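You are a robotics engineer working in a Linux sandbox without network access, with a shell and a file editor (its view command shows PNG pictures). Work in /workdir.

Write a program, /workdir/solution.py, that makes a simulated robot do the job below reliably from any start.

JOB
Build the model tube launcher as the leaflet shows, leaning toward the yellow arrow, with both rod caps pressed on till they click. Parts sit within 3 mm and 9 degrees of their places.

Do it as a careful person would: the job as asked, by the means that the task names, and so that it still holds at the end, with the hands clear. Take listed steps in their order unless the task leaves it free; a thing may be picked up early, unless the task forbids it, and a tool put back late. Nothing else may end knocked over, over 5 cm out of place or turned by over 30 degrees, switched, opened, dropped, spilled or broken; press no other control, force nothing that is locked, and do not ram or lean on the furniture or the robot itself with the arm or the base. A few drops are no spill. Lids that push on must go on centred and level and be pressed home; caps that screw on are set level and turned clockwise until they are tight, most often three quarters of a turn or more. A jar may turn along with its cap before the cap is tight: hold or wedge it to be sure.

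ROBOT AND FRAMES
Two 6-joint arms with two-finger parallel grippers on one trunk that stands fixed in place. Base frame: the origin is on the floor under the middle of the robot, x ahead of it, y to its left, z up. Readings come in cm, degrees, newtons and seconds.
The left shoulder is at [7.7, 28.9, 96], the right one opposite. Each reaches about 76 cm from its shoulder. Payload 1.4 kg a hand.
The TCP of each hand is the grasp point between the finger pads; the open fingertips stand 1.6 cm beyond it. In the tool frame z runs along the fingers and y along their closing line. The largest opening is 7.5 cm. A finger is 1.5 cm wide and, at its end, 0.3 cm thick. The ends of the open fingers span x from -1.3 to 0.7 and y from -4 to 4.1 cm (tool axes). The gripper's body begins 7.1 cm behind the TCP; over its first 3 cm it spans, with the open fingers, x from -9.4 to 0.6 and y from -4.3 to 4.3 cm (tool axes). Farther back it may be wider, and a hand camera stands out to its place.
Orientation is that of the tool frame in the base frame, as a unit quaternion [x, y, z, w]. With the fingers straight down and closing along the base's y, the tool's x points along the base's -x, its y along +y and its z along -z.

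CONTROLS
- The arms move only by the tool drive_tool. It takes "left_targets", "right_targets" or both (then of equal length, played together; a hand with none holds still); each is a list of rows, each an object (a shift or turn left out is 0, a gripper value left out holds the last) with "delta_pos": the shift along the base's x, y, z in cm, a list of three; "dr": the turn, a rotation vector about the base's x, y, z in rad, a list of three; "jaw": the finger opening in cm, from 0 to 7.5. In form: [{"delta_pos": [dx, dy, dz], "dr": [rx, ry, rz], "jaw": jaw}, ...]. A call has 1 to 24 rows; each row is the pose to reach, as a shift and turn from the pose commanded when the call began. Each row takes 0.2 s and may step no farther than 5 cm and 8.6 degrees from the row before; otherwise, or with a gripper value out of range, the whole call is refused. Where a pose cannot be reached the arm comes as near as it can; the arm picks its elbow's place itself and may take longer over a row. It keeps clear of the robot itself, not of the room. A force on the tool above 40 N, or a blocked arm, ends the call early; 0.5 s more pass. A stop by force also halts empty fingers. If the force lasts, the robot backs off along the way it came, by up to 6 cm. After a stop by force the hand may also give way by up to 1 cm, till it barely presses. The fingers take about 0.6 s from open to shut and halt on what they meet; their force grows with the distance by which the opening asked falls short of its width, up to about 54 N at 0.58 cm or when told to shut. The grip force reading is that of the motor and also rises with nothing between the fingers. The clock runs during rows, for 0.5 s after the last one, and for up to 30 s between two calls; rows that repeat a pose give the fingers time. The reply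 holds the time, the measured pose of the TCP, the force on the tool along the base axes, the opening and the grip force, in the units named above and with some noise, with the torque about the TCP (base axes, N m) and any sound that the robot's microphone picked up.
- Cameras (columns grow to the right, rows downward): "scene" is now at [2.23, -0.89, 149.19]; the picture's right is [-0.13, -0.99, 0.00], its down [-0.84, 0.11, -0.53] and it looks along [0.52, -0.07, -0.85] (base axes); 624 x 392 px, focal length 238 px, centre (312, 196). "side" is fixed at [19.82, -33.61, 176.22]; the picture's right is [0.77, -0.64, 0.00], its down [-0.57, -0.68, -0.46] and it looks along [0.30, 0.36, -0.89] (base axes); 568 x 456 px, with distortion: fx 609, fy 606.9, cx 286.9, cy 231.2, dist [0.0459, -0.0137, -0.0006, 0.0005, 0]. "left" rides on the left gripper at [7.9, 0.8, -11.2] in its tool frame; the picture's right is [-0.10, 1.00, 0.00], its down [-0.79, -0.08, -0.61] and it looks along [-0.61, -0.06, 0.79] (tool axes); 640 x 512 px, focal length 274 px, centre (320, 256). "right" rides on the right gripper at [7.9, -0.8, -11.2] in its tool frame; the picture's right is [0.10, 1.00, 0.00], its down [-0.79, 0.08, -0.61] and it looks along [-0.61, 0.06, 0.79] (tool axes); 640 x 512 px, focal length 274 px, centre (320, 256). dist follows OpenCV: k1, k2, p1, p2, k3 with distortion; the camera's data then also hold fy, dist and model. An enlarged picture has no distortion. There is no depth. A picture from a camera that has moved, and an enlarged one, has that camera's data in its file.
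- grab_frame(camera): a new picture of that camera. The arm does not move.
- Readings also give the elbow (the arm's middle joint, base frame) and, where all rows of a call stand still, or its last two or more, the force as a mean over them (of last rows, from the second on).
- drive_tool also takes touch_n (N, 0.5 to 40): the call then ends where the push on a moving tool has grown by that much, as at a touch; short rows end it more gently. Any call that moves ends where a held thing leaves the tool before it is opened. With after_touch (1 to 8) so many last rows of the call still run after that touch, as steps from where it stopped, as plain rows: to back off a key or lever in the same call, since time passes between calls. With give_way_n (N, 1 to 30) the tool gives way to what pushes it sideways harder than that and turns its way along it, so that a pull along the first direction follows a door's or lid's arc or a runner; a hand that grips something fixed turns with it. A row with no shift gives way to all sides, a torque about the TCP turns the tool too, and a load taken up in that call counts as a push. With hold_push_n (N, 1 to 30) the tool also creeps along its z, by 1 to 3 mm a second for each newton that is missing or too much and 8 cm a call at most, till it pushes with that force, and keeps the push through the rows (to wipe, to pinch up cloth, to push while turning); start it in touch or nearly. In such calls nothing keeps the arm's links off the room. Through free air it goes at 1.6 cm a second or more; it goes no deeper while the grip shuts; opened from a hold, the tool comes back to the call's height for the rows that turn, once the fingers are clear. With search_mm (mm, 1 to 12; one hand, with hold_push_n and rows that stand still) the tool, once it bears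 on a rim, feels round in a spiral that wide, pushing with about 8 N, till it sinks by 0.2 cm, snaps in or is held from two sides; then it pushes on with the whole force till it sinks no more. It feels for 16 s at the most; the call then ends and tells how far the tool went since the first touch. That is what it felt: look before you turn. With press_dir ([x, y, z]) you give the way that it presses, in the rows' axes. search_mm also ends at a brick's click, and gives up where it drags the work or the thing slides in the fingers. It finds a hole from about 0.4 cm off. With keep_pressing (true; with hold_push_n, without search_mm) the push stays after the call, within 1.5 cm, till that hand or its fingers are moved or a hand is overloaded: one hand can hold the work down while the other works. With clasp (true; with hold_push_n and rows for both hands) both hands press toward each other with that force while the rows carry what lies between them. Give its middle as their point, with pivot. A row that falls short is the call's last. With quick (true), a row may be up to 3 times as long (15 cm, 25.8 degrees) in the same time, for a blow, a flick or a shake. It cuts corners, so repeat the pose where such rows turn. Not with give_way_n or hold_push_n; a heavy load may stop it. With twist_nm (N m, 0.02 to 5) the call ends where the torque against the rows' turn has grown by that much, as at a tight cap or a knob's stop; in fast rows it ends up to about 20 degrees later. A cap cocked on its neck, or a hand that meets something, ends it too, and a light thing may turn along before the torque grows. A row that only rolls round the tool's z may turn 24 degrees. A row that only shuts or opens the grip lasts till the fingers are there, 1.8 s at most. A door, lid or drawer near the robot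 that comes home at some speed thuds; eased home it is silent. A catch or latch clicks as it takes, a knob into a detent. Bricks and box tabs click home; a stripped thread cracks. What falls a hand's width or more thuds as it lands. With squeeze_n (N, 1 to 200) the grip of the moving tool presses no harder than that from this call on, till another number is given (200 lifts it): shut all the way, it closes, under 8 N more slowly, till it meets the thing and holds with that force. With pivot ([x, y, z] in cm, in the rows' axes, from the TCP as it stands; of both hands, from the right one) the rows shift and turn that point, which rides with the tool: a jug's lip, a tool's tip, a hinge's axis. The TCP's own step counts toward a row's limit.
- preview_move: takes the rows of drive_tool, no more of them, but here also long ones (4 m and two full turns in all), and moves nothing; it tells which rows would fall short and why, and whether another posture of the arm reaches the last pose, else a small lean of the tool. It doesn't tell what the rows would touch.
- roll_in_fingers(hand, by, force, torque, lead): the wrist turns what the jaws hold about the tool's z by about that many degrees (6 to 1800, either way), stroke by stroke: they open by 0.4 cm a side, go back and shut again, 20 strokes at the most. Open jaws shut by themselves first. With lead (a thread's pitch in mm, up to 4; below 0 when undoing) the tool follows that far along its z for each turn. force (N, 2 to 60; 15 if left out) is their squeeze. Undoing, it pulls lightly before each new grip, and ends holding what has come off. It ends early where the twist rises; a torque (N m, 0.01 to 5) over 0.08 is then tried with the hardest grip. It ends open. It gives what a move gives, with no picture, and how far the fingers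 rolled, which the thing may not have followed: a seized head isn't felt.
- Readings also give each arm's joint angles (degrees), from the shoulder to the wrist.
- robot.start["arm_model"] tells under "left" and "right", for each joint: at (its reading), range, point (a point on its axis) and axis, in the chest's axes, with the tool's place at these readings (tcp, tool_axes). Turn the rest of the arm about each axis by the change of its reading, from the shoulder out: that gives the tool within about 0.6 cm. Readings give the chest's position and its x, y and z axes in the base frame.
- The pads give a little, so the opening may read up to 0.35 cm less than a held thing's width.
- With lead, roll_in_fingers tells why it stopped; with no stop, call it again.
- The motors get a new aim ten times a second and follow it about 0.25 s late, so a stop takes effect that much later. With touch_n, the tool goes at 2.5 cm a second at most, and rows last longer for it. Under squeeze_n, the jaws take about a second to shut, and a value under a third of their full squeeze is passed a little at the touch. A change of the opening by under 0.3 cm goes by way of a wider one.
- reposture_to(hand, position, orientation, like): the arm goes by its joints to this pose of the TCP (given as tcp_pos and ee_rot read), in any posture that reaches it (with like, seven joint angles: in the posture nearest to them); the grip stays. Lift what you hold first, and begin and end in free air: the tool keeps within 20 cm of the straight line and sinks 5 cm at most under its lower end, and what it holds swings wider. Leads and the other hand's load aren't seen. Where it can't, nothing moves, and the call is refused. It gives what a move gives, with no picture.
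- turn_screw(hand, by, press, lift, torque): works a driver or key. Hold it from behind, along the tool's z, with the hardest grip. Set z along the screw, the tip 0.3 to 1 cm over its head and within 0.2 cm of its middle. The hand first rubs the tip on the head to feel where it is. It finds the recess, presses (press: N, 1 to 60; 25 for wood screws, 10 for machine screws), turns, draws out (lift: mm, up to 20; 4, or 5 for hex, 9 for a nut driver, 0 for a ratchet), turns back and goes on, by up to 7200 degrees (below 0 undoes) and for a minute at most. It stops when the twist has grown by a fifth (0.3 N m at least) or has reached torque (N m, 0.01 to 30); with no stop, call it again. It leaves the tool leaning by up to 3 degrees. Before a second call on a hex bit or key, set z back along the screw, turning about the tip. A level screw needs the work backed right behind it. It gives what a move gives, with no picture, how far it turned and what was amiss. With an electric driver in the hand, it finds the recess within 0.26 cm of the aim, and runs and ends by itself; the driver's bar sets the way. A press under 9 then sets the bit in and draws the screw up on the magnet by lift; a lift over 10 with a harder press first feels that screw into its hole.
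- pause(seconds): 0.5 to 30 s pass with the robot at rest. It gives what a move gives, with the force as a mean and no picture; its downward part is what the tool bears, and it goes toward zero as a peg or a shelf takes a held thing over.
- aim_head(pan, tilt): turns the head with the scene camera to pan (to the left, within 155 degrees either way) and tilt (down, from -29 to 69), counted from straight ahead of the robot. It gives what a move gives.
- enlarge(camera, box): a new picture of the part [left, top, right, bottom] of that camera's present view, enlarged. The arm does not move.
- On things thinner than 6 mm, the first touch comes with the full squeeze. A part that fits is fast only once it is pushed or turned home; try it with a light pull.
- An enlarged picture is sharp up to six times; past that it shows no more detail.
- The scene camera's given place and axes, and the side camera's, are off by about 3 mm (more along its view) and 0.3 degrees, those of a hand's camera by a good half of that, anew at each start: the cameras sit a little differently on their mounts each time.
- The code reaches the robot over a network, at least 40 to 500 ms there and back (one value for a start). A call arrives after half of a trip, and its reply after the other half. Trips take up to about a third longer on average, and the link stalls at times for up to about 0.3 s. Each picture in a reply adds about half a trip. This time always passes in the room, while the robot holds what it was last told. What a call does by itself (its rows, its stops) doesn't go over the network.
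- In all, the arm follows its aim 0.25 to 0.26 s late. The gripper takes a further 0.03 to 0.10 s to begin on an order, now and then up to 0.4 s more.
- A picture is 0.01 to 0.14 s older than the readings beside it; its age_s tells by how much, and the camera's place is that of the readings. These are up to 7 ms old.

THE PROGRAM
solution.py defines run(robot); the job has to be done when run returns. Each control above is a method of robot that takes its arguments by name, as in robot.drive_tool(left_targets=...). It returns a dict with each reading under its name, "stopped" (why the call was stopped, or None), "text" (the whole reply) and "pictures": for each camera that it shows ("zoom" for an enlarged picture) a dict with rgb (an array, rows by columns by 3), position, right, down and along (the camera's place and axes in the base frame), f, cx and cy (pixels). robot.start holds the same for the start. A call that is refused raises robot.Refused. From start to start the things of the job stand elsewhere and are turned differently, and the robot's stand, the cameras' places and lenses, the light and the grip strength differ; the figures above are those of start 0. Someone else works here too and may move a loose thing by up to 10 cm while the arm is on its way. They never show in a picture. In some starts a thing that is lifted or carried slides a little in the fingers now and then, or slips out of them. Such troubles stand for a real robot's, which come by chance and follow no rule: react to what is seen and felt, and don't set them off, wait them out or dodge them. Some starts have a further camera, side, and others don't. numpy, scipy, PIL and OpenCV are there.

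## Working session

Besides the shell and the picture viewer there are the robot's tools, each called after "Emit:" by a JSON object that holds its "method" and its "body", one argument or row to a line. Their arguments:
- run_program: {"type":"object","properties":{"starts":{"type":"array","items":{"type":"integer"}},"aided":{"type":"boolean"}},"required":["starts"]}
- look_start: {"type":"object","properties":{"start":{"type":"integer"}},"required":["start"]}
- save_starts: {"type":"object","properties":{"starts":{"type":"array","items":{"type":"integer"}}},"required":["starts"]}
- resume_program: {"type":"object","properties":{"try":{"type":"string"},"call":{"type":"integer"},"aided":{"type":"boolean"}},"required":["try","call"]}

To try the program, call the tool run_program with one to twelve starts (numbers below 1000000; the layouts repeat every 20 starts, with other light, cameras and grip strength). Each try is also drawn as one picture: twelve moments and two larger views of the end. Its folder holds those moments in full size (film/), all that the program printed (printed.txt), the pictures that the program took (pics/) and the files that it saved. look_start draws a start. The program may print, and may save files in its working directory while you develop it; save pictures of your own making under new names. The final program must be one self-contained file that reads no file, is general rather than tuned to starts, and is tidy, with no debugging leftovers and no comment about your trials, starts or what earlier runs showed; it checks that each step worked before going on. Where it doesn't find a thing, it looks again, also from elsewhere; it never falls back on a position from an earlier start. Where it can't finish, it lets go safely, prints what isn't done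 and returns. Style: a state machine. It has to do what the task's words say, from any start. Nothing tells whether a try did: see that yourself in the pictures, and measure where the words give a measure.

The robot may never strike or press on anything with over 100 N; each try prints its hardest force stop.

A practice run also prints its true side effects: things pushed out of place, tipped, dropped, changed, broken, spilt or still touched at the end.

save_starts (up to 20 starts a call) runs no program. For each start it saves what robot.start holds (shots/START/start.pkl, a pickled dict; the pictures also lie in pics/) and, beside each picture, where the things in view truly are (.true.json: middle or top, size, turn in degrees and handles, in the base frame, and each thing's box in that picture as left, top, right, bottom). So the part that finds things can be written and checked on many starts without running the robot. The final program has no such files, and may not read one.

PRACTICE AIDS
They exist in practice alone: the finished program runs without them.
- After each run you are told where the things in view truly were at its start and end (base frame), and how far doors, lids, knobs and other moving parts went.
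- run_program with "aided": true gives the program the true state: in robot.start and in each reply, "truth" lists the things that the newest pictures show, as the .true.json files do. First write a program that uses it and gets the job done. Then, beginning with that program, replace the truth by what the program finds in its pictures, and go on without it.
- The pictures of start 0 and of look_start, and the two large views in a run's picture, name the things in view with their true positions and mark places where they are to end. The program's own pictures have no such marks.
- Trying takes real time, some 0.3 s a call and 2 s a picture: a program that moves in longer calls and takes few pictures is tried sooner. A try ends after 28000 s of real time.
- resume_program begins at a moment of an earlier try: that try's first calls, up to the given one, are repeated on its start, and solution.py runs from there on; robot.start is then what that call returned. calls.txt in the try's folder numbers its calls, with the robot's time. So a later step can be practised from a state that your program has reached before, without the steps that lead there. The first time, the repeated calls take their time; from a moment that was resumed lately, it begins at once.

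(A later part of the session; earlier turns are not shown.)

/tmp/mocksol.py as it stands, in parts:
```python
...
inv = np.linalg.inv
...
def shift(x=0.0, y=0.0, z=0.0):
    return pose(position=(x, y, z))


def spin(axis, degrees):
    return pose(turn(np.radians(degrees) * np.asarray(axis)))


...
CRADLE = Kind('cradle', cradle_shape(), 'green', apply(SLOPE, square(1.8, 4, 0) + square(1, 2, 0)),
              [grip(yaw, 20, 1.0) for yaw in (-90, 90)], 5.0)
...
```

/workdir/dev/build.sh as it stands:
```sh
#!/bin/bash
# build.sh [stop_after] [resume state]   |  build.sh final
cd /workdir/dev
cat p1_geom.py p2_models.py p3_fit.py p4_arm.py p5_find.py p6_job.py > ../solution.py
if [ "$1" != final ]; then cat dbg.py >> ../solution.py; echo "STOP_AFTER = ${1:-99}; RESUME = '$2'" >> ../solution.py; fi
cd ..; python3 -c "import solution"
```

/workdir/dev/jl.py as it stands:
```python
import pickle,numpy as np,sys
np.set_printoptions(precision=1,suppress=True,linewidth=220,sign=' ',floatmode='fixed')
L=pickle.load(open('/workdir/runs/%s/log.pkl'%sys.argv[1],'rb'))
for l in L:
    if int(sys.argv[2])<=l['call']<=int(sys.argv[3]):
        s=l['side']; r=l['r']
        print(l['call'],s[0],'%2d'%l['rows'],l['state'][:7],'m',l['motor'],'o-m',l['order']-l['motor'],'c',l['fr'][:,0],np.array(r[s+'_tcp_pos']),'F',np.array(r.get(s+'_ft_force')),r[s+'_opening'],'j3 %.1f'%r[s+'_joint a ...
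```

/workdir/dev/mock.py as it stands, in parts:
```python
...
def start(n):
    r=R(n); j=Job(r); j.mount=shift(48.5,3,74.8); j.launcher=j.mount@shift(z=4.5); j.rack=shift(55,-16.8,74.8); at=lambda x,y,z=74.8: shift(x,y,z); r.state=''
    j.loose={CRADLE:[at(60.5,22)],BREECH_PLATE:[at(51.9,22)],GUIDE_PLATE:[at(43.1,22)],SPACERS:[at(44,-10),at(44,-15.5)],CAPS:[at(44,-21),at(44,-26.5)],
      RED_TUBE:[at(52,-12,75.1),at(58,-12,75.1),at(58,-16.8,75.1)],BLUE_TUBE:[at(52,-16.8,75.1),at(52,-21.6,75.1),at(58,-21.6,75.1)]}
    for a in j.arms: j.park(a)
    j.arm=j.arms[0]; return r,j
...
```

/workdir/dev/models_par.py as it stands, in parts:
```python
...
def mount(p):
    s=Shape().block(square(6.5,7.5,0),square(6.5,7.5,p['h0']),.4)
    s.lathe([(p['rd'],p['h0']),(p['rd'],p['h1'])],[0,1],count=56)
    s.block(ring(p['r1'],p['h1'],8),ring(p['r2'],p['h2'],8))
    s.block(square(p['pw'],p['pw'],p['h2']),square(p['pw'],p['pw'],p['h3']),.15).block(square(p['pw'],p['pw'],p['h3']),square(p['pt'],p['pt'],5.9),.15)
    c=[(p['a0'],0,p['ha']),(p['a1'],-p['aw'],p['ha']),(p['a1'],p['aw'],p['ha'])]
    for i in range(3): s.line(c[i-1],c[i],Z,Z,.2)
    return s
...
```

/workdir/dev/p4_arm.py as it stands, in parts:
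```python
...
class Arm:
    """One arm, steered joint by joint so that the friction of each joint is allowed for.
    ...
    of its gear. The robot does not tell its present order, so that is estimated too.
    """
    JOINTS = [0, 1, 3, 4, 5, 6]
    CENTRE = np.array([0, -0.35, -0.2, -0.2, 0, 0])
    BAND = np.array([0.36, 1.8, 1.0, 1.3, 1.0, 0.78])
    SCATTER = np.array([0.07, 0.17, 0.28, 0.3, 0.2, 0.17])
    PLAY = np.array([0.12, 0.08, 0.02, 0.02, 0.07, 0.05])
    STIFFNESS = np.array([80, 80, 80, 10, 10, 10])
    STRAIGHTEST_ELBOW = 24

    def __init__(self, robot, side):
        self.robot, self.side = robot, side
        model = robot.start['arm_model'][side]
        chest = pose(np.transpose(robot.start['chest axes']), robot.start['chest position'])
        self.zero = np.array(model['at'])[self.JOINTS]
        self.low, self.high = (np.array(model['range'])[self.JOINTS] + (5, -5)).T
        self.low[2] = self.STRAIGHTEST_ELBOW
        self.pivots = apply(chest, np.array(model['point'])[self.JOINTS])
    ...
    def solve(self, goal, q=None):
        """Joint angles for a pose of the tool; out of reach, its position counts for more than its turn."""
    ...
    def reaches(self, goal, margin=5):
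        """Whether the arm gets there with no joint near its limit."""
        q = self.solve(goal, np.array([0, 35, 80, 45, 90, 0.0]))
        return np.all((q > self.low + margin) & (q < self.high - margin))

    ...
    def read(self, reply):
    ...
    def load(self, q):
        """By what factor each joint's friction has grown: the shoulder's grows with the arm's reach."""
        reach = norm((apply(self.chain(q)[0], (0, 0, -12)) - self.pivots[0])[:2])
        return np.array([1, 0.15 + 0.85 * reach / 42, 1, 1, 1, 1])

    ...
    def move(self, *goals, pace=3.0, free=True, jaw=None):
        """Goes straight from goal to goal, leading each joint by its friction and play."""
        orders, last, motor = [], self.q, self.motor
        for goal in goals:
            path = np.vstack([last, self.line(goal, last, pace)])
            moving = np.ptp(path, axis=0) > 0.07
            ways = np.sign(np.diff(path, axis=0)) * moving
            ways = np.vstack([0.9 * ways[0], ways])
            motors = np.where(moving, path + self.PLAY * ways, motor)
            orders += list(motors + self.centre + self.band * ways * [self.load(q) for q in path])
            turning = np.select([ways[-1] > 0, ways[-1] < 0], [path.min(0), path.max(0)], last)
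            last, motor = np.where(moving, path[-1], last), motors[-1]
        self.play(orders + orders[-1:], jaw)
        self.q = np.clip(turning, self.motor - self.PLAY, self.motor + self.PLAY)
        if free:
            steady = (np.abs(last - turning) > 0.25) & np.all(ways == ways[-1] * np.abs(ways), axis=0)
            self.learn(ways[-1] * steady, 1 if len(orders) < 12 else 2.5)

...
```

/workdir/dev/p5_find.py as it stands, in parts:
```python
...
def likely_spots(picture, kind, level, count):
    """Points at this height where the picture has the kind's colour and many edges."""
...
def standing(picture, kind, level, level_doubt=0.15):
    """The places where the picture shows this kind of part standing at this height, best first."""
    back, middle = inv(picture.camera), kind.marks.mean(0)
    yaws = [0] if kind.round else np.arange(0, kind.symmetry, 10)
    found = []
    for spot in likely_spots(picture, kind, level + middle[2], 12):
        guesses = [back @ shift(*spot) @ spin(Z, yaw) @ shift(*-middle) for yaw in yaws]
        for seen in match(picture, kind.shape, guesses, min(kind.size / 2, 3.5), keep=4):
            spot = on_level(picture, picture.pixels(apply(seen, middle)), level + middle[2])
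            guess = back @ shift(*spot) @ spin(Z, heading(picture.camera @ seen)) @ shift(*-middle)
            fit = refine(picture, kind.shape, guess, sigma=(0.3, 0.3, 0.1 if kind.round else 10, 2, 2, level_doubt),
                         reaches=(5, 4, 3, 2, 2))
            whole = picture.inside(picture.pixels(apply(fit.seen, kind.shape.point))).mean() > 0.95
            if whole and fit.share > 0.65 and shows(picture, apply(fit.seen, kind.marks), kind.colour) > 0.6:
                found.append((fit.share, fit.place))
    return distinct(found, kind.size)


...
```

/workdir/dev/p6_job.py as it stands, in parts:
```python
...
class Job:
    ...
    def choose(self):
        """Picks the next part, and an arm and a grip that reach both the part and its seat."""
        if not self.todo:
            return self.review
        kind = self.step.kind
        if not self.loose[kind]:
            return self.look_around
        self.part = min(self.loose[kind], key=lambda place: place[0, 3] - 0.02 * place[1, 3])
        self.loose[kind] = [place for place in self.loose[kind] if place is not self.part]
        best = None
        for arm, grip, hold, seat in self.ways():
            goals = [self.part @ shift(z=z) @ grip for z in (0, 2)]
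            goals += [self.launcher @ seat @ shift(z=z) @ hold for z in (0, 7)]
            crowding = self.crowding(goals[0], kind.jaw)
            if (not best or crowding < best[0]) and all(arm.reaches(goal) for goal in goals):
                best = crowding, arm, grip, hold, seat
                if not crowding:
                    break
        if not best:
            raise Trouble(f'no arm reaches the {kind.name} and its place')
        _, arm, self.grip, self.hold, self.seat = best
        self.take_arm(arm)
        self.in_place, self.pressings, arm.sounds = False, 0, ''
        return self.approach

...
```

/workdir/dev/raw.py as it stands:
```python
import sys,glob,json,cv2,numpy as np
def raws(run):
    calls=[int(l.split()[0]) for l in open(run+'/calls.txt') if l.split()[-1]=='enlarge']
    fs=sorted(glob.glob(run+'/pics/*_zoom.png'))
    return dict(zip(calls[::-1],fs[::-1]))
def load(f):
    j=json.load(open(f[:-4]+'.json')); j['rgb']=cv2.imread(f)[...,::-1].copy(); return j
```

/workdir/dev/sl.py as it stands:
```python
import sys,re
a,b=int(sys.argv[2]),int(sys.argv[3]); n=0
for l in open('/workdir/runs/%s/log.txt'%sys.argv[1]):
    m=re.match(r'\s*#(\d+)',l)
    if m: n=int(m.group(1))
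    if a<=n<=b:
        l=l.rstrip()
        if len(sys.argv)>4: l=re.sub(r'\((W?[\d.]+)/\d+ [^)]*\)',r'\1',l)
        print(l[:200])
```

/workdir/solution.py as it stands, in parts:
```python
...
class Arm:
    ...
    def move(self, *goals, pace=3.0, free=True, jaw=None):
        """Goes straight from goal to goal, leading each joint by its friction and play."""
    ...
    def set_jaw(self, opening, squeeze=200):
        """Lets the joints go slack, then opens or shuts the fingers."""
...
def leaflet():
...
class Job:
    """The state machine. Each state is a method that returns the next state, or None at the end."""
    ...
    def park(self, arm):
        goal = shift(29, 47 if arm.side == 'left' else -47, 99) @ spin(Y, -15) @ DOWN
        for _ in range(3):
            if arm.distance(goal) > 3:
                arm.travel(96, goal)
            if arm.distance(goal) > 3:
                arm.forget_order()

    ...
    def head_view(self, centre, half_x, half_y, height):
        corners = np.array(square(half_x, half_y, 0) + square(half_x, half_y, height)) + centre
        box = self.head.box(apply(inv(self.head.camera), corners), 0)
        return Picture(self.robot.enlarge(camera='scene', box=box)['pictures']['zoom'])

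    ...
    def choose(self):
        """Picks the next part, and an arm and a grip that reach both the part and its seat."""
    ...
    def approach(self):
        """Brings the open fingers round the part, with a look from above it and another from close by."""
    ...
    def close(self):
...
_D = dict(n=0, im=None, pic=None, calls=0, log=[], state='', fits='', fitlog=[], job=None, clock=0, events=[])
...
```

```bash
cd /workdir; python3 dev/sl.py 025_start44 151 166 | cut -c1-200; python3 dev/sl.py 025_start44 195 222 | cut -c1-200; python3 dev/sl.py 025_start47 143 170 | cut -c1-300; python3 dev/jl.py 025_start44 144 147 | cut -c1-220;  python3 dev/jl.py 025_start47 148 151 | cut -c1-220; ls runs/025_start44 | tr '\n' ' ' | cut -c1-900; cat dev/mont.py
```

```text
  #151 check  (0.77/495 2.0 -1.6 1.9 r 0.9 -0.8 -0.5) h0.97 (0.15/15 0 -0.8 3.7 r 0.3 0.0 0) (W0.18/17 0 -0.1 9.7 r 0.1 0.0 0.0)
Trouble: the rod cap is not in its place
#151 recover rod cap t=296 open 2.99
#151 survey
   loose {'rod cap': [], 'red tube': [[51.1, -11.9, 75.2, 0], [57.1, -16.7, 75.2, 0], [57.1, -11.9, 75.2, 0]], 'blue tube': [[51.1, -21.5, 75.2, 0], [51.1, -16.7, 75.2, 0], [57.1, -21.5, 75.2, 0]]}
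#155 choose rod cap t=305
#155 look_around
  #197 see -15.1 0.6 -34.0 r -0.1 -0.5 0.3  (0.89/87 2.0 -0.6 -2.5 r -0.2 0.2 0.0)
  #199 see -6.2 -1.8 -9.5 r 0.0 -0.4 0.0  (0.83/78 -0.5 2.0 -0.2 r 0.1 0.0 0.0)
#202 carry open 1.48
  #203 STOPPED stopped in row 10 (right hand): the held thing left the tool; the commanded pose is now the measured one
Trouble: the right arm stopped: stopped in row 10 (right hand): the held thing left the tool; the commanded pose is now the measured one
#203 recover rod cap t=405 open 0.00
#204 revisit
  #206 check  (0.75/530 0.7 -1.4 -2.9 r -0.1 -0.3 -0.1) h0.98 (0.30/22 -0.1 -3.7 -8.2 r 0.3 0.0 0) (W0.21/20 0 -1.3 -1.1 r 0.0 0 0)
Trouble: the rod cap is not in its place
#206 recover rod cap t=411 open 2.99
#206 survey
   loose {'rod cap': [], 'red tube': [[51.1, -11.9, 75.2, 0], [57.1, -16.7, 75.2, 0], [57.1, -11.9, 75.2, 0]], 'blue tube': [[51.1, -21.5, 75.2, 0], [51.1, -16.7, 75.2, 0], [57.1, -21.5, 75.2, 0]]}
#210 choose rod cap t=419
#210 look_around
  #145 see -16.6 -0.4 -31.5 r -0.5 -0.3 0.0  (0.90/87 -1.1 0.2 -1.2 r -0.4 0.0 0.0)
  #147 see -4.7 -0.4 -8.6 r -0.2 0 0.1  (0.95/91 0.1 0.8 -0.1 r -0.2 -0.1 0.0)
#150 carry open 1.47
  #151 STOPPED stopped in row 14 (right hand): the held thing left the tool; the commanded pose is now the measured one
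Trouble: the right arm stopped: stopped in row 14 (right hand): the held thing left the tool; the commanded pose is now the measured one
#151 recover rod cap t=303 open 0.00
#152 revisit
  #155 check  (0.81/516 -1.3 1.5 0.6 r 0.2 -0.1 -0.2) h0.97 (0.22/17 -0.1 3.7 -2.9 r -0.9 0 0.0) (W0.18/18 0 -0.3 4.1 r 0.1 0.0 0.0)
Trouble: the rod cap is not in its place
#155 recover rod cap t=311 open 2.99
#155 survey
   loose {'rod cap': [[43.8, -21.0, 75.3, 0], [43.8, -26.4, 75.3, 0]], 'red tube': [[51.8, -12.0, 75.6, 0], [57.8, -16.8, 75.6, 0], [57.8, -12.0, 75.6, 0]], 'blue tube': [[51.8, -21.6, 75.6, 0], [51.8
#159 choose rod cap t=320
  #162 see -18.2 -0.8 -33.3 r -0.8 0 -0.3  (0.85/83 -1.0 0.7 -1.1 r -0.5 0 0.0)
  #164 see -5.7 -0.3 -9.9 r -0.3 -0.4 -0.4  (0.91/87 0 0.3 -0.3 r -0.1 0.0 0.0)
#167 carry open 1.45
  #170 obs -2.3 -4.1 37.8 r -0.3 1.3 0.5  (0.89/56 0.1 0 1.2 r 0.2 0.4 0.0) (0.76/531 -0.8 1.6 0 r 0.1 -0.3 0.2) h0.94
144 r  6 approac m [ 16.4  26.7 125.2  -1.3  97.0  11.8] o-m [ 0.6  1.3  0.9 -1.4  1.3  0.6] c [ 0.0 -0.3 -0.1 -0.1  0.0  0.0] [ 43.5 -20.2  77.8] F [ 0.2 -1.2  1.7] 3.56   
145 r  3 close r m [ 16.3  26.5 125.2  -1.2  97.0  11.7] o-m [ 0.1 -0.1 -0.2 -0.2  0.0  0.1] c [ 0.0 -0.3 -0.2 -0.1  0.0  0.0] [ 43.5 -20.2  77.9] F [ 0.0 -0.3 -1.2] 1.48   
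146 r 10 close r m [  16.2   22.0  123.3    5.6   96.9   11.6] o-m [ 0.1 -2.1 -1.1  1.0  0.1  0.1] c [ 0.0 -0.3 -0.2 -0.1  0.0  0.0] [ 43.5 -20.3  80.7] F [-0.1 -0.4 -2.0] 1.48   
147 r 15 carry r m [  16.5    9.6  109.4   31.7   97.6   12.5] o-m [ 0.0 -0.3 -0.2 -0.1  0.0  0.0] c [ 0.0 -0.3 -0.2 -0.1  0.0  0.0] [ 43.5 -20.2  92.3] F [-0.2 -0.5 -0.3] 0.0  thud stopped in row 13 (right hand): the he
148 r  5 approac m [  14.9   29.9  120.5    5.2   95.8   12.3] o-m [ 0.6  1.6  0.6 -1.2  1.2  1.1] c [-0.0 -0.2 -0.2 -0.1 -0.0  0.0] [ 43.3 -20.9  76.8] F [ 0.3 -0.3  1.7] 3.59   
149 r  3 close r m [  14.8   29.9  120.5    5.2   95.7   12.3] o-m [ 0.1 -0.2 -0.2 -0.1  0.1  0.1] c [-0.0 -0.2 -0.2 -0.1  0.0  0.0] [ 43.4 -20.9  76.9] F [-1.3 -0.5 -0.5] 1.47   
150 r  9 close r m [  14.7   25.5  118.9   11.7   95.7   12.3] o-m [ 0.1 -2.1 -1.2  1.1  0.1  0.1] c [-0.0 -0.2 -0.2 -0.1  0.0  0.0] [ 43.3 -21.0  79.7] F [ 0.1  0.3 -1.9] 1.47   
151 r 15 carry r m [  20.4   14.3  105.5   33.9   99.5   17.3] o-m [-0.0 -0.2 -0.2 -0.1  0.0  0.0] c [-0.0 -0.2 -0.2 -0.1  0.0  0.0] [ 43.7 -17.6  91.2] F [ 1.0 -1.3 -0.4] 0.0   stopped in row 14 (right hand): the held
calls.txt events.pkl f009.jpg f014.jpg f021.jpg f023.jpg f030.jpg f032.jpg f034.jpg f036.jpg f038.jpg f041.jpg f044.jpg f046.jpg f052.jpg f054.jpg f056.jpg f058.jpg f060.jpg f062.jpg f064.jpg f067.jpg f072.jpg f074.jpg f079.jpg f081.jpg f083.jpg f085.jpg f087.jpg f089.jpg f092.jpg f095.jpg f097.jpg f102.jpg f104.jpg f106.jpg f108.jpg f110.jpg f112.jpg f115.jpg f120.jpg f122.jpg f127.jpg f129.jpg f131.jpg f133.jpg f136.jpg f141.jpg f143.jpg f151.jpg f171.jpg f173.jpg f179.jpg f181.jpg f183.jpg f185.jpg f187.jpg f189.jpg f194.jpg f197.jpg f199.jpg f206.jpg f226.jpg f228.jpg f234.jpg f236.jpg f238.jpg f240.jpg f242.jpg f248.jpg f250.jpg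 f252.jpg f258.jpg f260.jpg f262.jpg f264.jpg f266.jpg f268.jpg f271.jpg f274.jpg f276.jpg f282.jpg f284.jpg f286.jpg f288.jpg f290.jpg f292.jpg f295.jpg f298.jpg f300.jpg f306.jpg f308.jpg f310.jpg f312.jpg f314.jpg f316.jpg f318.jpg f320.jpg f323.jpg f326.j
import sys,cv2,numpy as np
def mont(ims,path,cols=3,w=640,h=512,labels=None):
    rows=(len(ims)+cols-1)//cols; W=np.zeros((rows*h,cols*w,3),np.uint8)
    for i,im in enumerate(ims):
        s=min(w/im.shape[1],h/im.shape[0]); im=cv2.resize(im,None,fx=s,fy=s,interpolation=cv2.INTER_AREA) if s!=1 else im.copy()
        im=np.ascontiguousarray(im[:h,:w])
        if labels: cv2.putText(im,str(labels[i]),(4,16),0,.5,(255,0,255),1,cv2.LINE_AA)
        W[i//cols*h:i//cols*h+im.shape[0],i%cols*w:i%cols*w+im.shape[1]]=im
    cv2.imwrite(path,W[...,::-1])
if __name__=='__main__':
    # mont.py out cols width files...
    fs=sys.argv[4:]; w=int(sys.argv[3]); ims=[cv2.imread(f)[...,::-1] for f in fs]
    mont(ims,sys.argv[1],int(sys.argv[2]),w,int(w*ims[0].shape[0]/ims[0].shape[1]),[f.split('/')[-1][:-4] for f in fs])
```

```bash
cd /workdir/dev; cat slides.py; python3 slides.py 18 | tail -50 | cut -c1-200; cat t_cap.py
```

```text
import re,glob,sys
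for f in sorted(glob.glob('/workdir/runs/0*_start*/log.txt')):
    run=f.split('/')[-2]
    if int(run[:3])<int(sys.argv[1]): continue
    part=None; out=[]; k=0
    for l in open(f):
        m=re.match(r'#\d+ choose (\S*)',l)
        if m: part=m.group(1); k=0
        m=re.match(r'\s+#(\d+) obs \S+ \S+ (\S+)',l)
        if not m: continue
        k+=1
        sl=re.search(r'sl(\S+)',l); sw=re.search(r'sw(\S+)',l)
        if sl:
            if abs(float(sl.group(1)))>1.9 or (sw and abs(float(sw.group(1)))>2.5): out.append('%s#%s/%d sl%s sw%s'%(part[:2],m.group(1),k,sl.group(1),sw and sw.group(1)))
        else:
            g=re.search(r'\(W?[\d.]+/\d+ (\S+) (\S+) (\S+) r (\S+) (\S+) (\S+)\)',l)
            if g and k<=1:
                v=[float(x) for x in g.groups()]
                if max(map(abs,v[:3]))>3.5 or max(map(abs,v[3:]))>4: out.append('%s#%s/%d %s'%(part[:2],m.group(1),k,v))
    print(run,'; '.join(out)[:260])
018_start17 cr#30/1 [-0.4, 0.4, -7.3, -0.3, 1.4, -1.4]
018_start18 cr#29/1 [-0.5, 0.0, -5.6, -0.1, 1.6, -1.0]; bl#342/1 [-5.0, -0.3, -0.2, -0.1, 3.4, 0.0]
018_start19 
018_start20 cr#29/1 [0.2, 0.1, -6.7, -0.4, -1.0, -1.2]
018_start21 cr#29/1 [-0.9, 0.5, -7.9, -0.2, 2.4, -0.6]; re#236/1 [-0.4, 0.0, 5.9, 0.1, 0.1, 0.0]
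018_start22 cr#29/1 [-0.8, -0.5, -7.8, -0.2, 2.3, -1.3]
018_start23 cr#31/1 [-0.5, -0.2, -8.1, -0.2, 1.5, -0.6]
018_start24 cr#29/1 [-0.6, -0.1, -8.2, -0.2, 1.4, -0.5]
018_start25 cr#28/1 [-0.7, 0.6, -7.2, 0.0, 2.1, -1.0]; br#52/1 [0.2, -1.3, -4.3, 0.9, 0.0, 0.0]; bl#356/1 [-6.1, -0.2, -0.6, -0.1, 4.0, 0.0]
018_start26 cr#29/1 [-1.0, -1.1, -7.6, -0.1, 2.6, -1.3]; re#212/1 [-4.1, -0.4, 0.1, -0.3, 2.7, 0.0]
019_start27 cr#29/1 [-0.7, 0.3, -7.7, -0.1, 2.1, -0.8]; re#208/2 sl0.3 sw4.6
019_start28 cr#29/1 [0.1, 0.3, -6.6, -0.2, -0.7, -0.9]
019_start29 cr#29/1 [-1.0, -0.6, -7.9, 0.0, 2.8, -1.0]
019_start30 re#295/1 sl2.4 sw-0.8
019_start31 cr#29/1 [-0.7, -0.7, -7.6, -0.3, 1.8, -1.1]
019_start32 cr#29/1 [-0.6, -0.5, -8.0, -0.2, 1.3, -1.3]; br#60/1 [-1.3, 0.5, -4.6, 0.2, 9.7, 0.2]; re#448/1 sl-3.6 sw0.6; re#450/2 sl-0.3 sw4.0; re#453/3 sl-0.9 sw4.8; re#456/4 sl-0.6 sw-7.4; re#459/5
019_start33 cr#29/1 [-0.6, -0.4, -8.3, 0.4, 1.8, -1.2]
019_start34 cr#29/1 [-1.5, 0.8, -6.8, -0.4, 4.2, -1.4]
019_start35 cr#29/1 [-0.9, -1.1, -7.1, -0.1, 2.2, -1.2]; re#276/1 sl2.1 sw-0.0; re#323/1 sl3.0 sw-0.6
019_start36 cr#29/1 [-0.8, 0.7, -7.9, -0.1, 2.1, -0.7]; bl#377/1 sl2.1 sw-1.2
019_start37 cr#29/1 [-1.0, 0.1, -8.9, 0.0, 2.4, -1.2]; bl#342/1 sl2.4 sw-1.4
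019_start39 bl#293/6 sl-2.1 swNone; bl#345/6 sl-2.7 swNone
020_start27 cr#30/1 [-0.2, 0.7, -8.2, -0.1, 0.6, -0.9]
020_start29 cr#30/1 [-0.8, -0.1, -7.8, -0.2, 2.1, -0.6]
020_start32 cr#30/1 [-0.6, -0.5, -8.0, -0.2, 1.4, -1.4]
020_start33 cr#30/1 [-0.7, -0.2, -8.0, 0.1, 2.2, -1.4]
020_start37 cr#30/1 [-1.0, -0.4, -7.6, 0.0, 2.6, -1.1]
022_start27 cr#32/1 [0.2, 0.2, -6.3, 0.0, -0.4, -0.9]
022_start29 cr#53/1 [-1.3, -2.9, -8.9, -0.3, 3.1, -1.3]
022_start37 cr#32/1 [-1.0, 0.2, -9.1, 0.1, 2.3, -1.2]
025_start38 cr#30/1 [-1.3, 0.2, -8.4, 0.2, 3.7, -0.8]; re#232/1 sl3.0 sw-1.6
025_start40 
025_start41 cr#29/1 [-1.3, -1.2, -3.8, -0.4, 4.0, -0.8]; bl#286/7 sl-2.1 swNone
025_start42 re#262/5 sl0.0 sw2.6; re#264/6 sl-0.6 sw-2.8; re#315/1 sl0.6 sw2.8
025_start43 cr#29/1 [0.0, 0.1, -6.4, -0.1, -0.6, 0.1]; bl#285/6 sl-3.0 swNone; re#309/6 sl-2.7 swNone; bl#324/1 sl-3.9 sw-2.4; bl#326/2 sl3.6 sw2.2; bl#338/8 sl-3.0 swNone
025_start44 cr#30/1 [-0.6, -0.8, -4.5, -0.1, 2.1, -1.0]; bl#334/1 sl2.4 sw-1.6
025_start45 
025_start46 cr#38/1 [-0.8, 0.1, -5.2, 0.2, 2.3, -1.0]; re#320/1 sl3.0 sw-1.2
025_start47 bl#341/1 sl3.0 sw-1.8
025_start48 
from lib import *
import types,re
for run in sorted(glob.glob('/workdir/runs/0*_start*')):
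    n=int(run.split('/')[-1][:3])
    if n<int(sys.argv[1]) or not os.path.exists(run+'/fits.pkl'): continue
    st=sorted(glob.glob(run+'/state*.pkl'))
    if len(st)<5: continue
    S=pickle.load(open(st[0],'rb')); F=pickle.load(open(run+'/fits.pkl','rb')); L=pickle.load(open(run+'/log.pkl','rb')); out=''
    cl=[e for p,e in zip(L,L[1:]) if e['state']=='close '+sys.argv[2] and p['state']!=e['state']]
    for e0 in cl:
        a=Arm(types.SimpleNamespace(start=S['start']),e0['side']); vars(a).update(S['arms'][e0['side']=='right'])
        c=e0['call']; f=[x for x in F if x['call']<c][-1]; part=f['camera']@f['seen']
        e=[e for e in L if e['call']<c][-1]; T=inv(part)@a.actual(e['q'])[0]
        g=[x for x in F if x['call']>c][0]; H=inv(g['eye']@g['seen']); p=(T@PINCH)[:3,3]; h=(H@PINCH)[:3,3]
        out+=' | %.0f° x%.2f y%.2f z%.2f o%.2f -> '%(angle(-T[:3,2],Z),*p,e0['r'][e0['side']+'_opening'])+('%.0f° x%.2f z%.2f'%(angle(-H[:3,2],Z),h[0],h[2]) if g['state'].startswith('carry') else 'LOST')
    print(run[-11:],out)
```

```bash
cd /workdir/dev; cat > t_lean2.py <<'E'
from lib import *
import types
for run in sorted(glob.glob('/workdir/runs/025_start*')):
    st=sorted(glob.glob(run+'/state*.pkl')); S=pickle.load(open(st[0],'rb'))
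    if not S['loose']['cradle']: S=pickle.load(open(st[1],'rb'))
    rb=types.SimpleNamespace(start=S['start']); a=Arm(rb,'left'); vars(a).update(S['arms'][0]); part=S['loose']['cradle'][0]
    a.low=a.low.copy(); a.low[2]=0
    kind=CRADLE; hold=sorted(kind.grips,key=lambda h:(part@h)[1,0])[1]
    edge = inv(part) @ shift(*part[:3, 3]) @ shift(x=-kind.width / 2)
    out=[]
    for lean in (2,3,4,5,6,7,8,10):
        g=edge @ spin(Y, -lean) @ inv(edge) @ hold
        out.append(round(a.solve(part@g,np.array([0, 35, 80, 45, 90, 0.0]))[2]))
    L=pickle.load(open(run+'/log.pkl','rb')); el=[round(e['motor'][2]) for e in L if e['state'] in('approach cradle','close cradle')]
    print(run[-11:],part[:3,3],out,el, 'ins',sum(e['state']=='insert cradle' for e in L))
print(S['start']['arm_model']['left']['range'], a.pivots, a.home[:3,3])
E
python3 t_lean2.py; python3 jl.py 025_start38 19 36 | cut -c1-200
```

```text
025_start38 [60.51 21.95 74.97] [29, 35, 40, 44, 48, 51, 54, 60] [43, 23, 29, 33, 29, 32, 32, 26] ins 14
025_start40 [60.35 21.29 75.05] [32, 38, 42, 46, 49, 53, 56, 61] [49, 27, 31, 38, 39, 39, 34] ins 8
025_start41 [59.92 22.47 74.59] [24, 21, 14, 23, 32, 37, 42, 49] [44, 26, 37, 40, 39, 35] ins 4
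025_start42 [60.18 22.42 75.74] [20, 14, 26, 33, 39, 43, 47, 53] [47, 27, 34, 34, 34, 34, 30] ins 3
025_start43 [60.54 21.55 75.04] [13, 19, 30, 36, 41, 45, 48, 55] [42, 22, 35, 37, 37, 33] ins 3
025_start44 [59.73 22.05 74.84] [20, 14, 26, 33, 39, 43, 47, 53] [49, 26, 29, 28, 27, 28, 21] ins 4
025_start45 [60.09 22.13 74.93] [30, 36, 41, 45, 49, 52, 55, 60] [47, 25, 24, 28, 28, 28, 26] ins 6
025_start46 [60.31 22.32 74.29] [24, 22, 10, 14, 29, 35, 40, 48] [45, 23, 28, 26, 21, 23] ins 9
025_start47 [60.21 21.95 75.39] [17, 29, 36, 40, 45, 48, 51, 57] [43, 27, 34, 37, 37, 31] ins 3
025_start48 [60.54 21.3  74.41] [14, 28, 35, 40, 44, 48, 51, 57] [41, 22, 33, 33, 33, 33, 27] ins 10
[[-148.0, 173.0], [-88.0, 118.0], [0.0, 0.0], [2.0, 175.0], [-88.0, 88.0], [2.0, 178.0], [-118.0, 118.0]] [[  6.02  30.02  91.9 ]
 [  7.41  28.58  95.99]
 [ 13.52  22.28 120.89]
 [ 31.08   4.19 121.28]
 [ 33.92   1.27 113.95]
 [ 31.26   4.1  110.35]] [27.17  4.18 97.15]
19 l 16 approac m [  3.5  52.8  43.0  74.4  70.7 -70.3] o-m [ 0.2  2.1 -2.7  2.9 -0.9 -1.5] c [ 0.0 -0.3 -0.2 -0.2  0.0  0.0] [ 56.5  25.4  91.1] F [-5.4  0.7 -1.8] 7.01   
20 l 15 approac m [  6.1  75.4  23.3  75.5  70.0 -79.2] o-m [ 0.3 -0.5  0.5 -1.3  0.9  0.5] c [ 0.0 -0.3 -0.2 -0.2  0.0  0.0] [ 59.8  22.6  80.4] F [ 2.3  0.1  0.7] 7.01   
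22 l 11 approac m [  6.0  75.7  29.5  67.4  69.8 -79.9] o-m [-0.2  2.8 -5.6  2.1 -0.1 -0.7] c [ 0.0 -0.5 -0.2 -0.2  0.0  0.0] [ 60.7  22.6  77.5] F [ 2.4 -0.1  1.1] 7.01   
24 l  5 approac m [  5.8  74.0  33.1  66.3  69.5 -79.6] o-m [-0.4 -1.3 -1.4 -0.7 -0.9  0.7] c [ 0.0 -0.5 -0.2 -0.1 -0.0  0.0] [ 60.2  22.7  77.4] F [ 3.9 -0.1 -2.0] 7.01   
25 l  6 approac m [  5.6  75.4  29.3  67.7  69.7 -79.7] o-m [-0.3  1.0  0.2  0.3  1.0  0.1] c [-0.0 -0.6 -0.3 -0.1 -0.0  0.0] [ 60.8  22.9  77.8] F [-1.0 -0.3  0.9] 7.01   
26 l  5 approac m [  5.7  74.2  32.0  66.0  69.6 -79.6] o-m [-0.1  0.6 -0.5 -0.5  0.1 -0.0] c [-0.0 -0.6 -0.3 -0.1 -0.0  0.0] [ 60.7  22.8  77.8] F [-4.7 -0.1  0.5] 7.01   
27 l  3 close c m [  5.8  73.9  32.4  65.9  69.6 -79.7] o-m [-0.1 -0.3 -0.7 -0.0 -0.0  0.0] c [-0.0 -0.6 -0.3 -0.1 -0.0  0.0] [ 60.6  22.7  77.9] F [ 1.5  0.0  0.0] 5.02   
28 l 11 close c m [  5.9  73.7  26.0  72.9  69.6 -79.7] o-m [-0.1  1.9 -2.8  1.6 -0.0  0.0] c [-0.0 -0.6 -0.3 -0.1 -0.0  0.0] [ 60.4  22.6  80.8] F [-4.9 -0.2 -1.0] 5.02   
29 l 24 carry c m [ 30.6  49.6  61.5  56.2  72.0 -54.1] o-m [-0.1  1.2  0.6 -1.2  0.3  0.1] c [-0.0 -0.6 -0.3 -0.1 -0.0  0.0] [ 48.1   3.1  85.6] F [ 0.6  0.3  1.2] 5.02   
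31 l 15 insert  m [ 31.1  46.8  70.6  47.6  73.5 -52.6] o-m [ 0.3 -2.2  0.7 -2.2  1.5  0.5] c [-0.0 -0.6 -0.3 -0.1 -0.0  0.0] [ 47.7   3.2  83.9] F [ 3.8 -2.3  0.0] 5.02   
33 l  8 insert  m [ 31.1  47.0  70.8  47.2  73.6 -52.7] o-m [ 0.0  1.1  1.2 -3.0  1.4 -1.1] c [ 0.0 -0.6 -0.3 -0.1  0.0  0.0] [ 47.7   3.3  83.7] F [ 0.9 -0.2  6.9] 5.02   
35 l  5 insert  m [ 30.8  46.7  69.9  47.2  74.0 -52.7] o-m [-0.4 -2.0 -1.1 -0.2  1.0 -1.0] c [ 0.0 -0.6 -0.3 -0.1  0.0  0.0] [ 48.3   3.4  84.3] F [-1.1  0.1 -1.5] 5.02   
```

```bash
cd /workdir/dev; mkdir -p old/v25; cp p*.py dbg.py old/v25/; python3 - <<'E'
import re
def sub(f,a,b):
    s=open(f).read(); assert s.count(a)==1,(f,a,s.count(a)); open(f,'w').write(s.replace(a,b))
sub('p4_arm.py',"    STRAIGHTEST_ELBOW = 24\n","    STRAIGHTEST_ELBOW, EASY_ELBOW = 24, 40\n")
sub('p4_arm.py','''        """Whether the arm gets there with no joint near its limit."""
        q = self.solve(goal, np.array([0, 35, 80, 45, 90, 0.0]))
        return np.all((q > self.low + margin) & (q < self.high - margin))''','''        """Whether the arm gets there with no joint near its limit and the elbow well bent."""
        q = self.solve(goal, np.array([0, 35, 80, 45, 90, 0.0]))
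        return np.all((q > self.low + margin) & (q < self.high - margin)) and q[2] > self.EASY_ELBOW''')
sub('p4_arm.py',"        if free:\n            steady","        if free and self.q[2] > self.EASY_ELBOW:\n            steady")
sub('p6_job.py',"""            goals = [self.part @ shift(z=z) @ grip for z in (0, 2)]
            goals += [self.launcher @ seat @ shift(z=z) @ hold for z in (0, 7)]
""","""            goals = [self.part @ grip] + [self.launcher @ seat @ shift(z=z) @ hold for z in (0, 7)]
""")
sub('p5_find.py',"for spot in likely_spots(picture, kind, level + middle[2], 12):","for spot in likely_spots(picture, kind, level + middle[2], 40 if kind.round else 12):")
sub('p5_find.py',"guesses, min(kind.size / 2, 3.5), keep=4)","guesses, kind.size / 2 if kind.round else 4, keep=4)")
E
cat t_see.py | head -30; cat mock.py | head -80; grep -n "choose" ../runs/025_start45/log.txt
```

```text
from lib import *
run='019_start36'
F=pickle.load(open(f'/workdir/runs/{run}/fits.pkl','rb')); R=raws('/workdir/runs/'+run); steps=leaflet()
for c in (282,289):
    f=[x for x in F if x['call']==c]; b=f[0]['built']; pic=Picture(load(R[c])); pic.camera=f[0]['camera']; pic.blockers=[(hand_shape(f[0]['opening']),inv(f[0]['eye']),.12)]
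    L=pic.camera@f[1]['expected']; bl=[(RED_TUBE.shape,pic.camera@f[0]['seen'],.08)]; st=assembled(steps[:b]); host=steps[4]; rest=assembled(s for s in steps[:b] if s is not host)
    for reach in (.5,0):
        fit=locate(pic,st,[L],reach,bl,sigma=(1.5, 1.5, 2, 0.5, 0.5, 0.5))
        h=locate(pic, host.kind.shape, [fit.place @ host.seat], 0, bl + [(rest, fit.place, 0.03)],sigma=(0.4, 0.4, 0.4, 0.06, 0.06, 0.03), reaches=(4, 3, 2, 2))
        print(c,reach,fit.share,fit.count,fmt(inv(L)@fit.place),h.share)
    h=locate(pic, host.kind.shape, [L @ host.seat], 0.5, bl + [(rest, L, 0.03)],sigma=(1.5, 1.5, 2, 0.5, 0.5, 0.5)); print('host alone',h.share,fmt(inv(L@host.seat)@h.place))
import pickle,sys,os,types
import numpy as np
src=''.join(open('/workdir/dev/'+f+'.py').read() for f in('p1_geom','p2_models','p3_fit','p4_arm','p5_find','p6_job'))
open('/tmp/mocksol.py','w').write(src); sys.path.insert(0,'/tmp')
from mocksol import *
import mocksol as S
np.set_printoptions(precision=0,suppress=True,linewidth=170)
class R:
    class Refused(Exception): pass
    def __init__(s,n):
        s.start=pickle.load(open(f'/workdir/shots/{n}/start.pkl','rb')); s.r=dict(s.start); s.A={h:Arm(s,h) for h in('left','right')}; s.calls=0; s.rows=0; s.looks=0
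        s.cmd={h:s.A[h].tool for h in s.A}; s.lo={h:s.A[h].q.copy() for h in s.A}; s.hi={h:s.A[h].q.copy() for h in s.A}; s.width=0; s.trace=[]
    def drive_tool(s,**k):
        s.calls+=1
        for h,a in s.A.items():
            if h+'_targets' not in k: continue
            c0=s.cmd[h]; assert len(k[h+'_targets'])<=24
            for row in k[h+'_targets']:
                c=pose(turn(row['dr'])@c0[:3,:3],c0[:3,3]+row['delta_pos']); d=difference(c,s.cmd[h]); assert norm(d[:3])<5 and np.degrees(norm(d[3:]))<8.6
                s.cmd[h]=c; lo,hi=a.low.copy(),a.high.copy(); a.low=lo-5; a.high=hi+5; a.low[2]=2; o=a.solve(c); a.low,a.high=lo,hi; s.rows+=1
                if norm(difference(a.chain(o)[0],c))>.05: print('SHORT',h,o)
                B=a.BAND*a.load(a.q); a.q=np.clip(a.q,o-a.CENTRE-B,o-a.CENTRE+B); s.lo[h]=np.minimum(s.lo[h],a.q); s.hi[h]=np.maximum(s.hi[h],a.q)
                if 'jaw' in row: s.r[h+'_opening']=row['jaw'] or s.width
                s.trace.append((s.state,h,a.tool,s.r[h+'_opening']))
            t=a.tool; s.r[h+'_tcp_pos']=t[:3,3].tolist(); s.r[h+'_ee_rot']=Rotation.from_matrix(t[:3,:3]).as_quat().tolist(); s.r[h+'_joint angles']=np.insert(a.q,2,0).tolist()
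        s.r['stopped']=None; s.r['text']=''; s.r['heard']='snap' if s.state=='press' else ''; return dict(s.r)
def loc(picture,shape,places,*a,**k): return types.SimpleNamespace(place=places[0],seen=np.eye(4),share=1.,count=200,merit=200)
def look(self,*a,**k): self.robot.looks+=1
S.nose_slide=S.tail_swing=lambda *a: 0; S.shows=lambda *a: 1; S.locate=loc; Arm.look=look; Job.head_view=lambda *a: None
def start(n):
    r=R(n); j=Job(r); j.mount=shift(48.5,3,74.8); j.launcher=j.mount@shift(z=4.5); j.rack=shift(55,-16.8,74.8); at=lambda x,y,z=74.8: shift(x,y,z); r.state=''
    j.loose={CRADLE:[at(60.5,22)],BREECH_PLATE:[at(51.9,22)],GUIDE_PLATE:[at(43.1,22)],SPACERS:[at(44,-10),at(44,-15.5)],CAPS:[at(44,-21),at(44,-26.5)],
      RED_TUBE:[at(52,-12,75.1),at(58,-12,75.1),at(58,-16.8,75.1)],BLUE_TUBE:[at(52,-16.8,75.1),at(52,-21.6,75.1),at(58,-21.6,75.1)]}
    for a in j.arms: j.park(a)
    j.arm=j.arms[0]; return r,j
if __name__=='__main__':
  for n in map(int,sys.argv[1:]):
    r,j=start(n); st=j.choose; sq=0
    while st:
        name=r.state=st.__name__
        if j.todo: r.width=j.step.kind.width
        if name=='close': print(j.step.kind.name,j.arm.side,j.part[:3,3],'q',j.arm.q,end=' ')
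        if name=='release': print('seat q',j.arm.q,r.calls,r.looks,r.rows)
        if name=='report' and not sq: sq=1; st=j.square; continue
        st=st()
    print(r.calls,r.looks,r.rows,r.lo,r.hi)
    print([np.round(t[2][:3,3],1).tolist() for t in r.trace if t[0]=='square'][::3])
6:#18 choose cradle t=48 
18:#45 choose breech plate t=108 
30:#71 choose spacer t=154 
41:#96 choose spacer t=205 
51:#117 choose guide plate t=245 
64:#147 choose rod cap t=303 
79:#174 choose rod cap t=358 
94:#199 choose red tube t=405 
106:#224 choose blue tube t=453 
118:#250 choose red tube t=503 
130:#276 choose blue tube t=558 
141:#299 choose red tube t=607 
152:#323 choose blue tube t=661 
163:#348 choose  t=716 
```

```bash
cd /workdir/dev; cat > exp_drop.py <<'E'

def _scatter(self):
    rng = np.random.default_rng(int(abs(self.robot.start['left_tcp_pos'][0]) * 100))
    steps = leaflet(); todo = self.todo
    for i in (2, 3, 5, 6, 7, 8):
        self.todo = [steps[i]]
        try:
            _choose(self); self.approach(); self.close()
            off = rng.normal(0, 1, 2) * (0.3, 0.3) if rng.random() < 0.5 else rng.uniform((-1.5, 0), (2, 8))
            self.arm.move(shift(z=rng.uniform(8, 12)) @ self.arm.tool, shift(*off, 12) @ self.arm.tool)
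            print('drop', steps[i].kind.name, self.part[:3, 3], off)
            self.gripping = False; self.arm.set_jaw(3.5); self.robot.pause(seconds=2)
        except Trouble as t: print('Trouble', t)
    self.todo = todo
    for a in self.arms: self.park(a)
    [self.head_view(self.mount[:3, 3] + (1.5, y, 0), 20, 22, 6) for y in (21, -21)]
    self.head_view(self.mount[:3, 3] + (0, -15, 0), 12, 14, 6)
    self.robot.grab_frame(camera='scene')
    pickle.dump(_D.get('truth'), open('truth.pkl', 'wb'))
    Job.choose(self)
_choose = Job.choose
_survey = Job.survey
def _sv(self):
    _survey(self); _scatter(self)
_sv.__name__ = 'survey'
Job.survey = _sv
E
./build.sh 0; cat exp_drop.py >> ../solution.py; cd ..; python3 -c "import solution"
```

```text
(no output)
```

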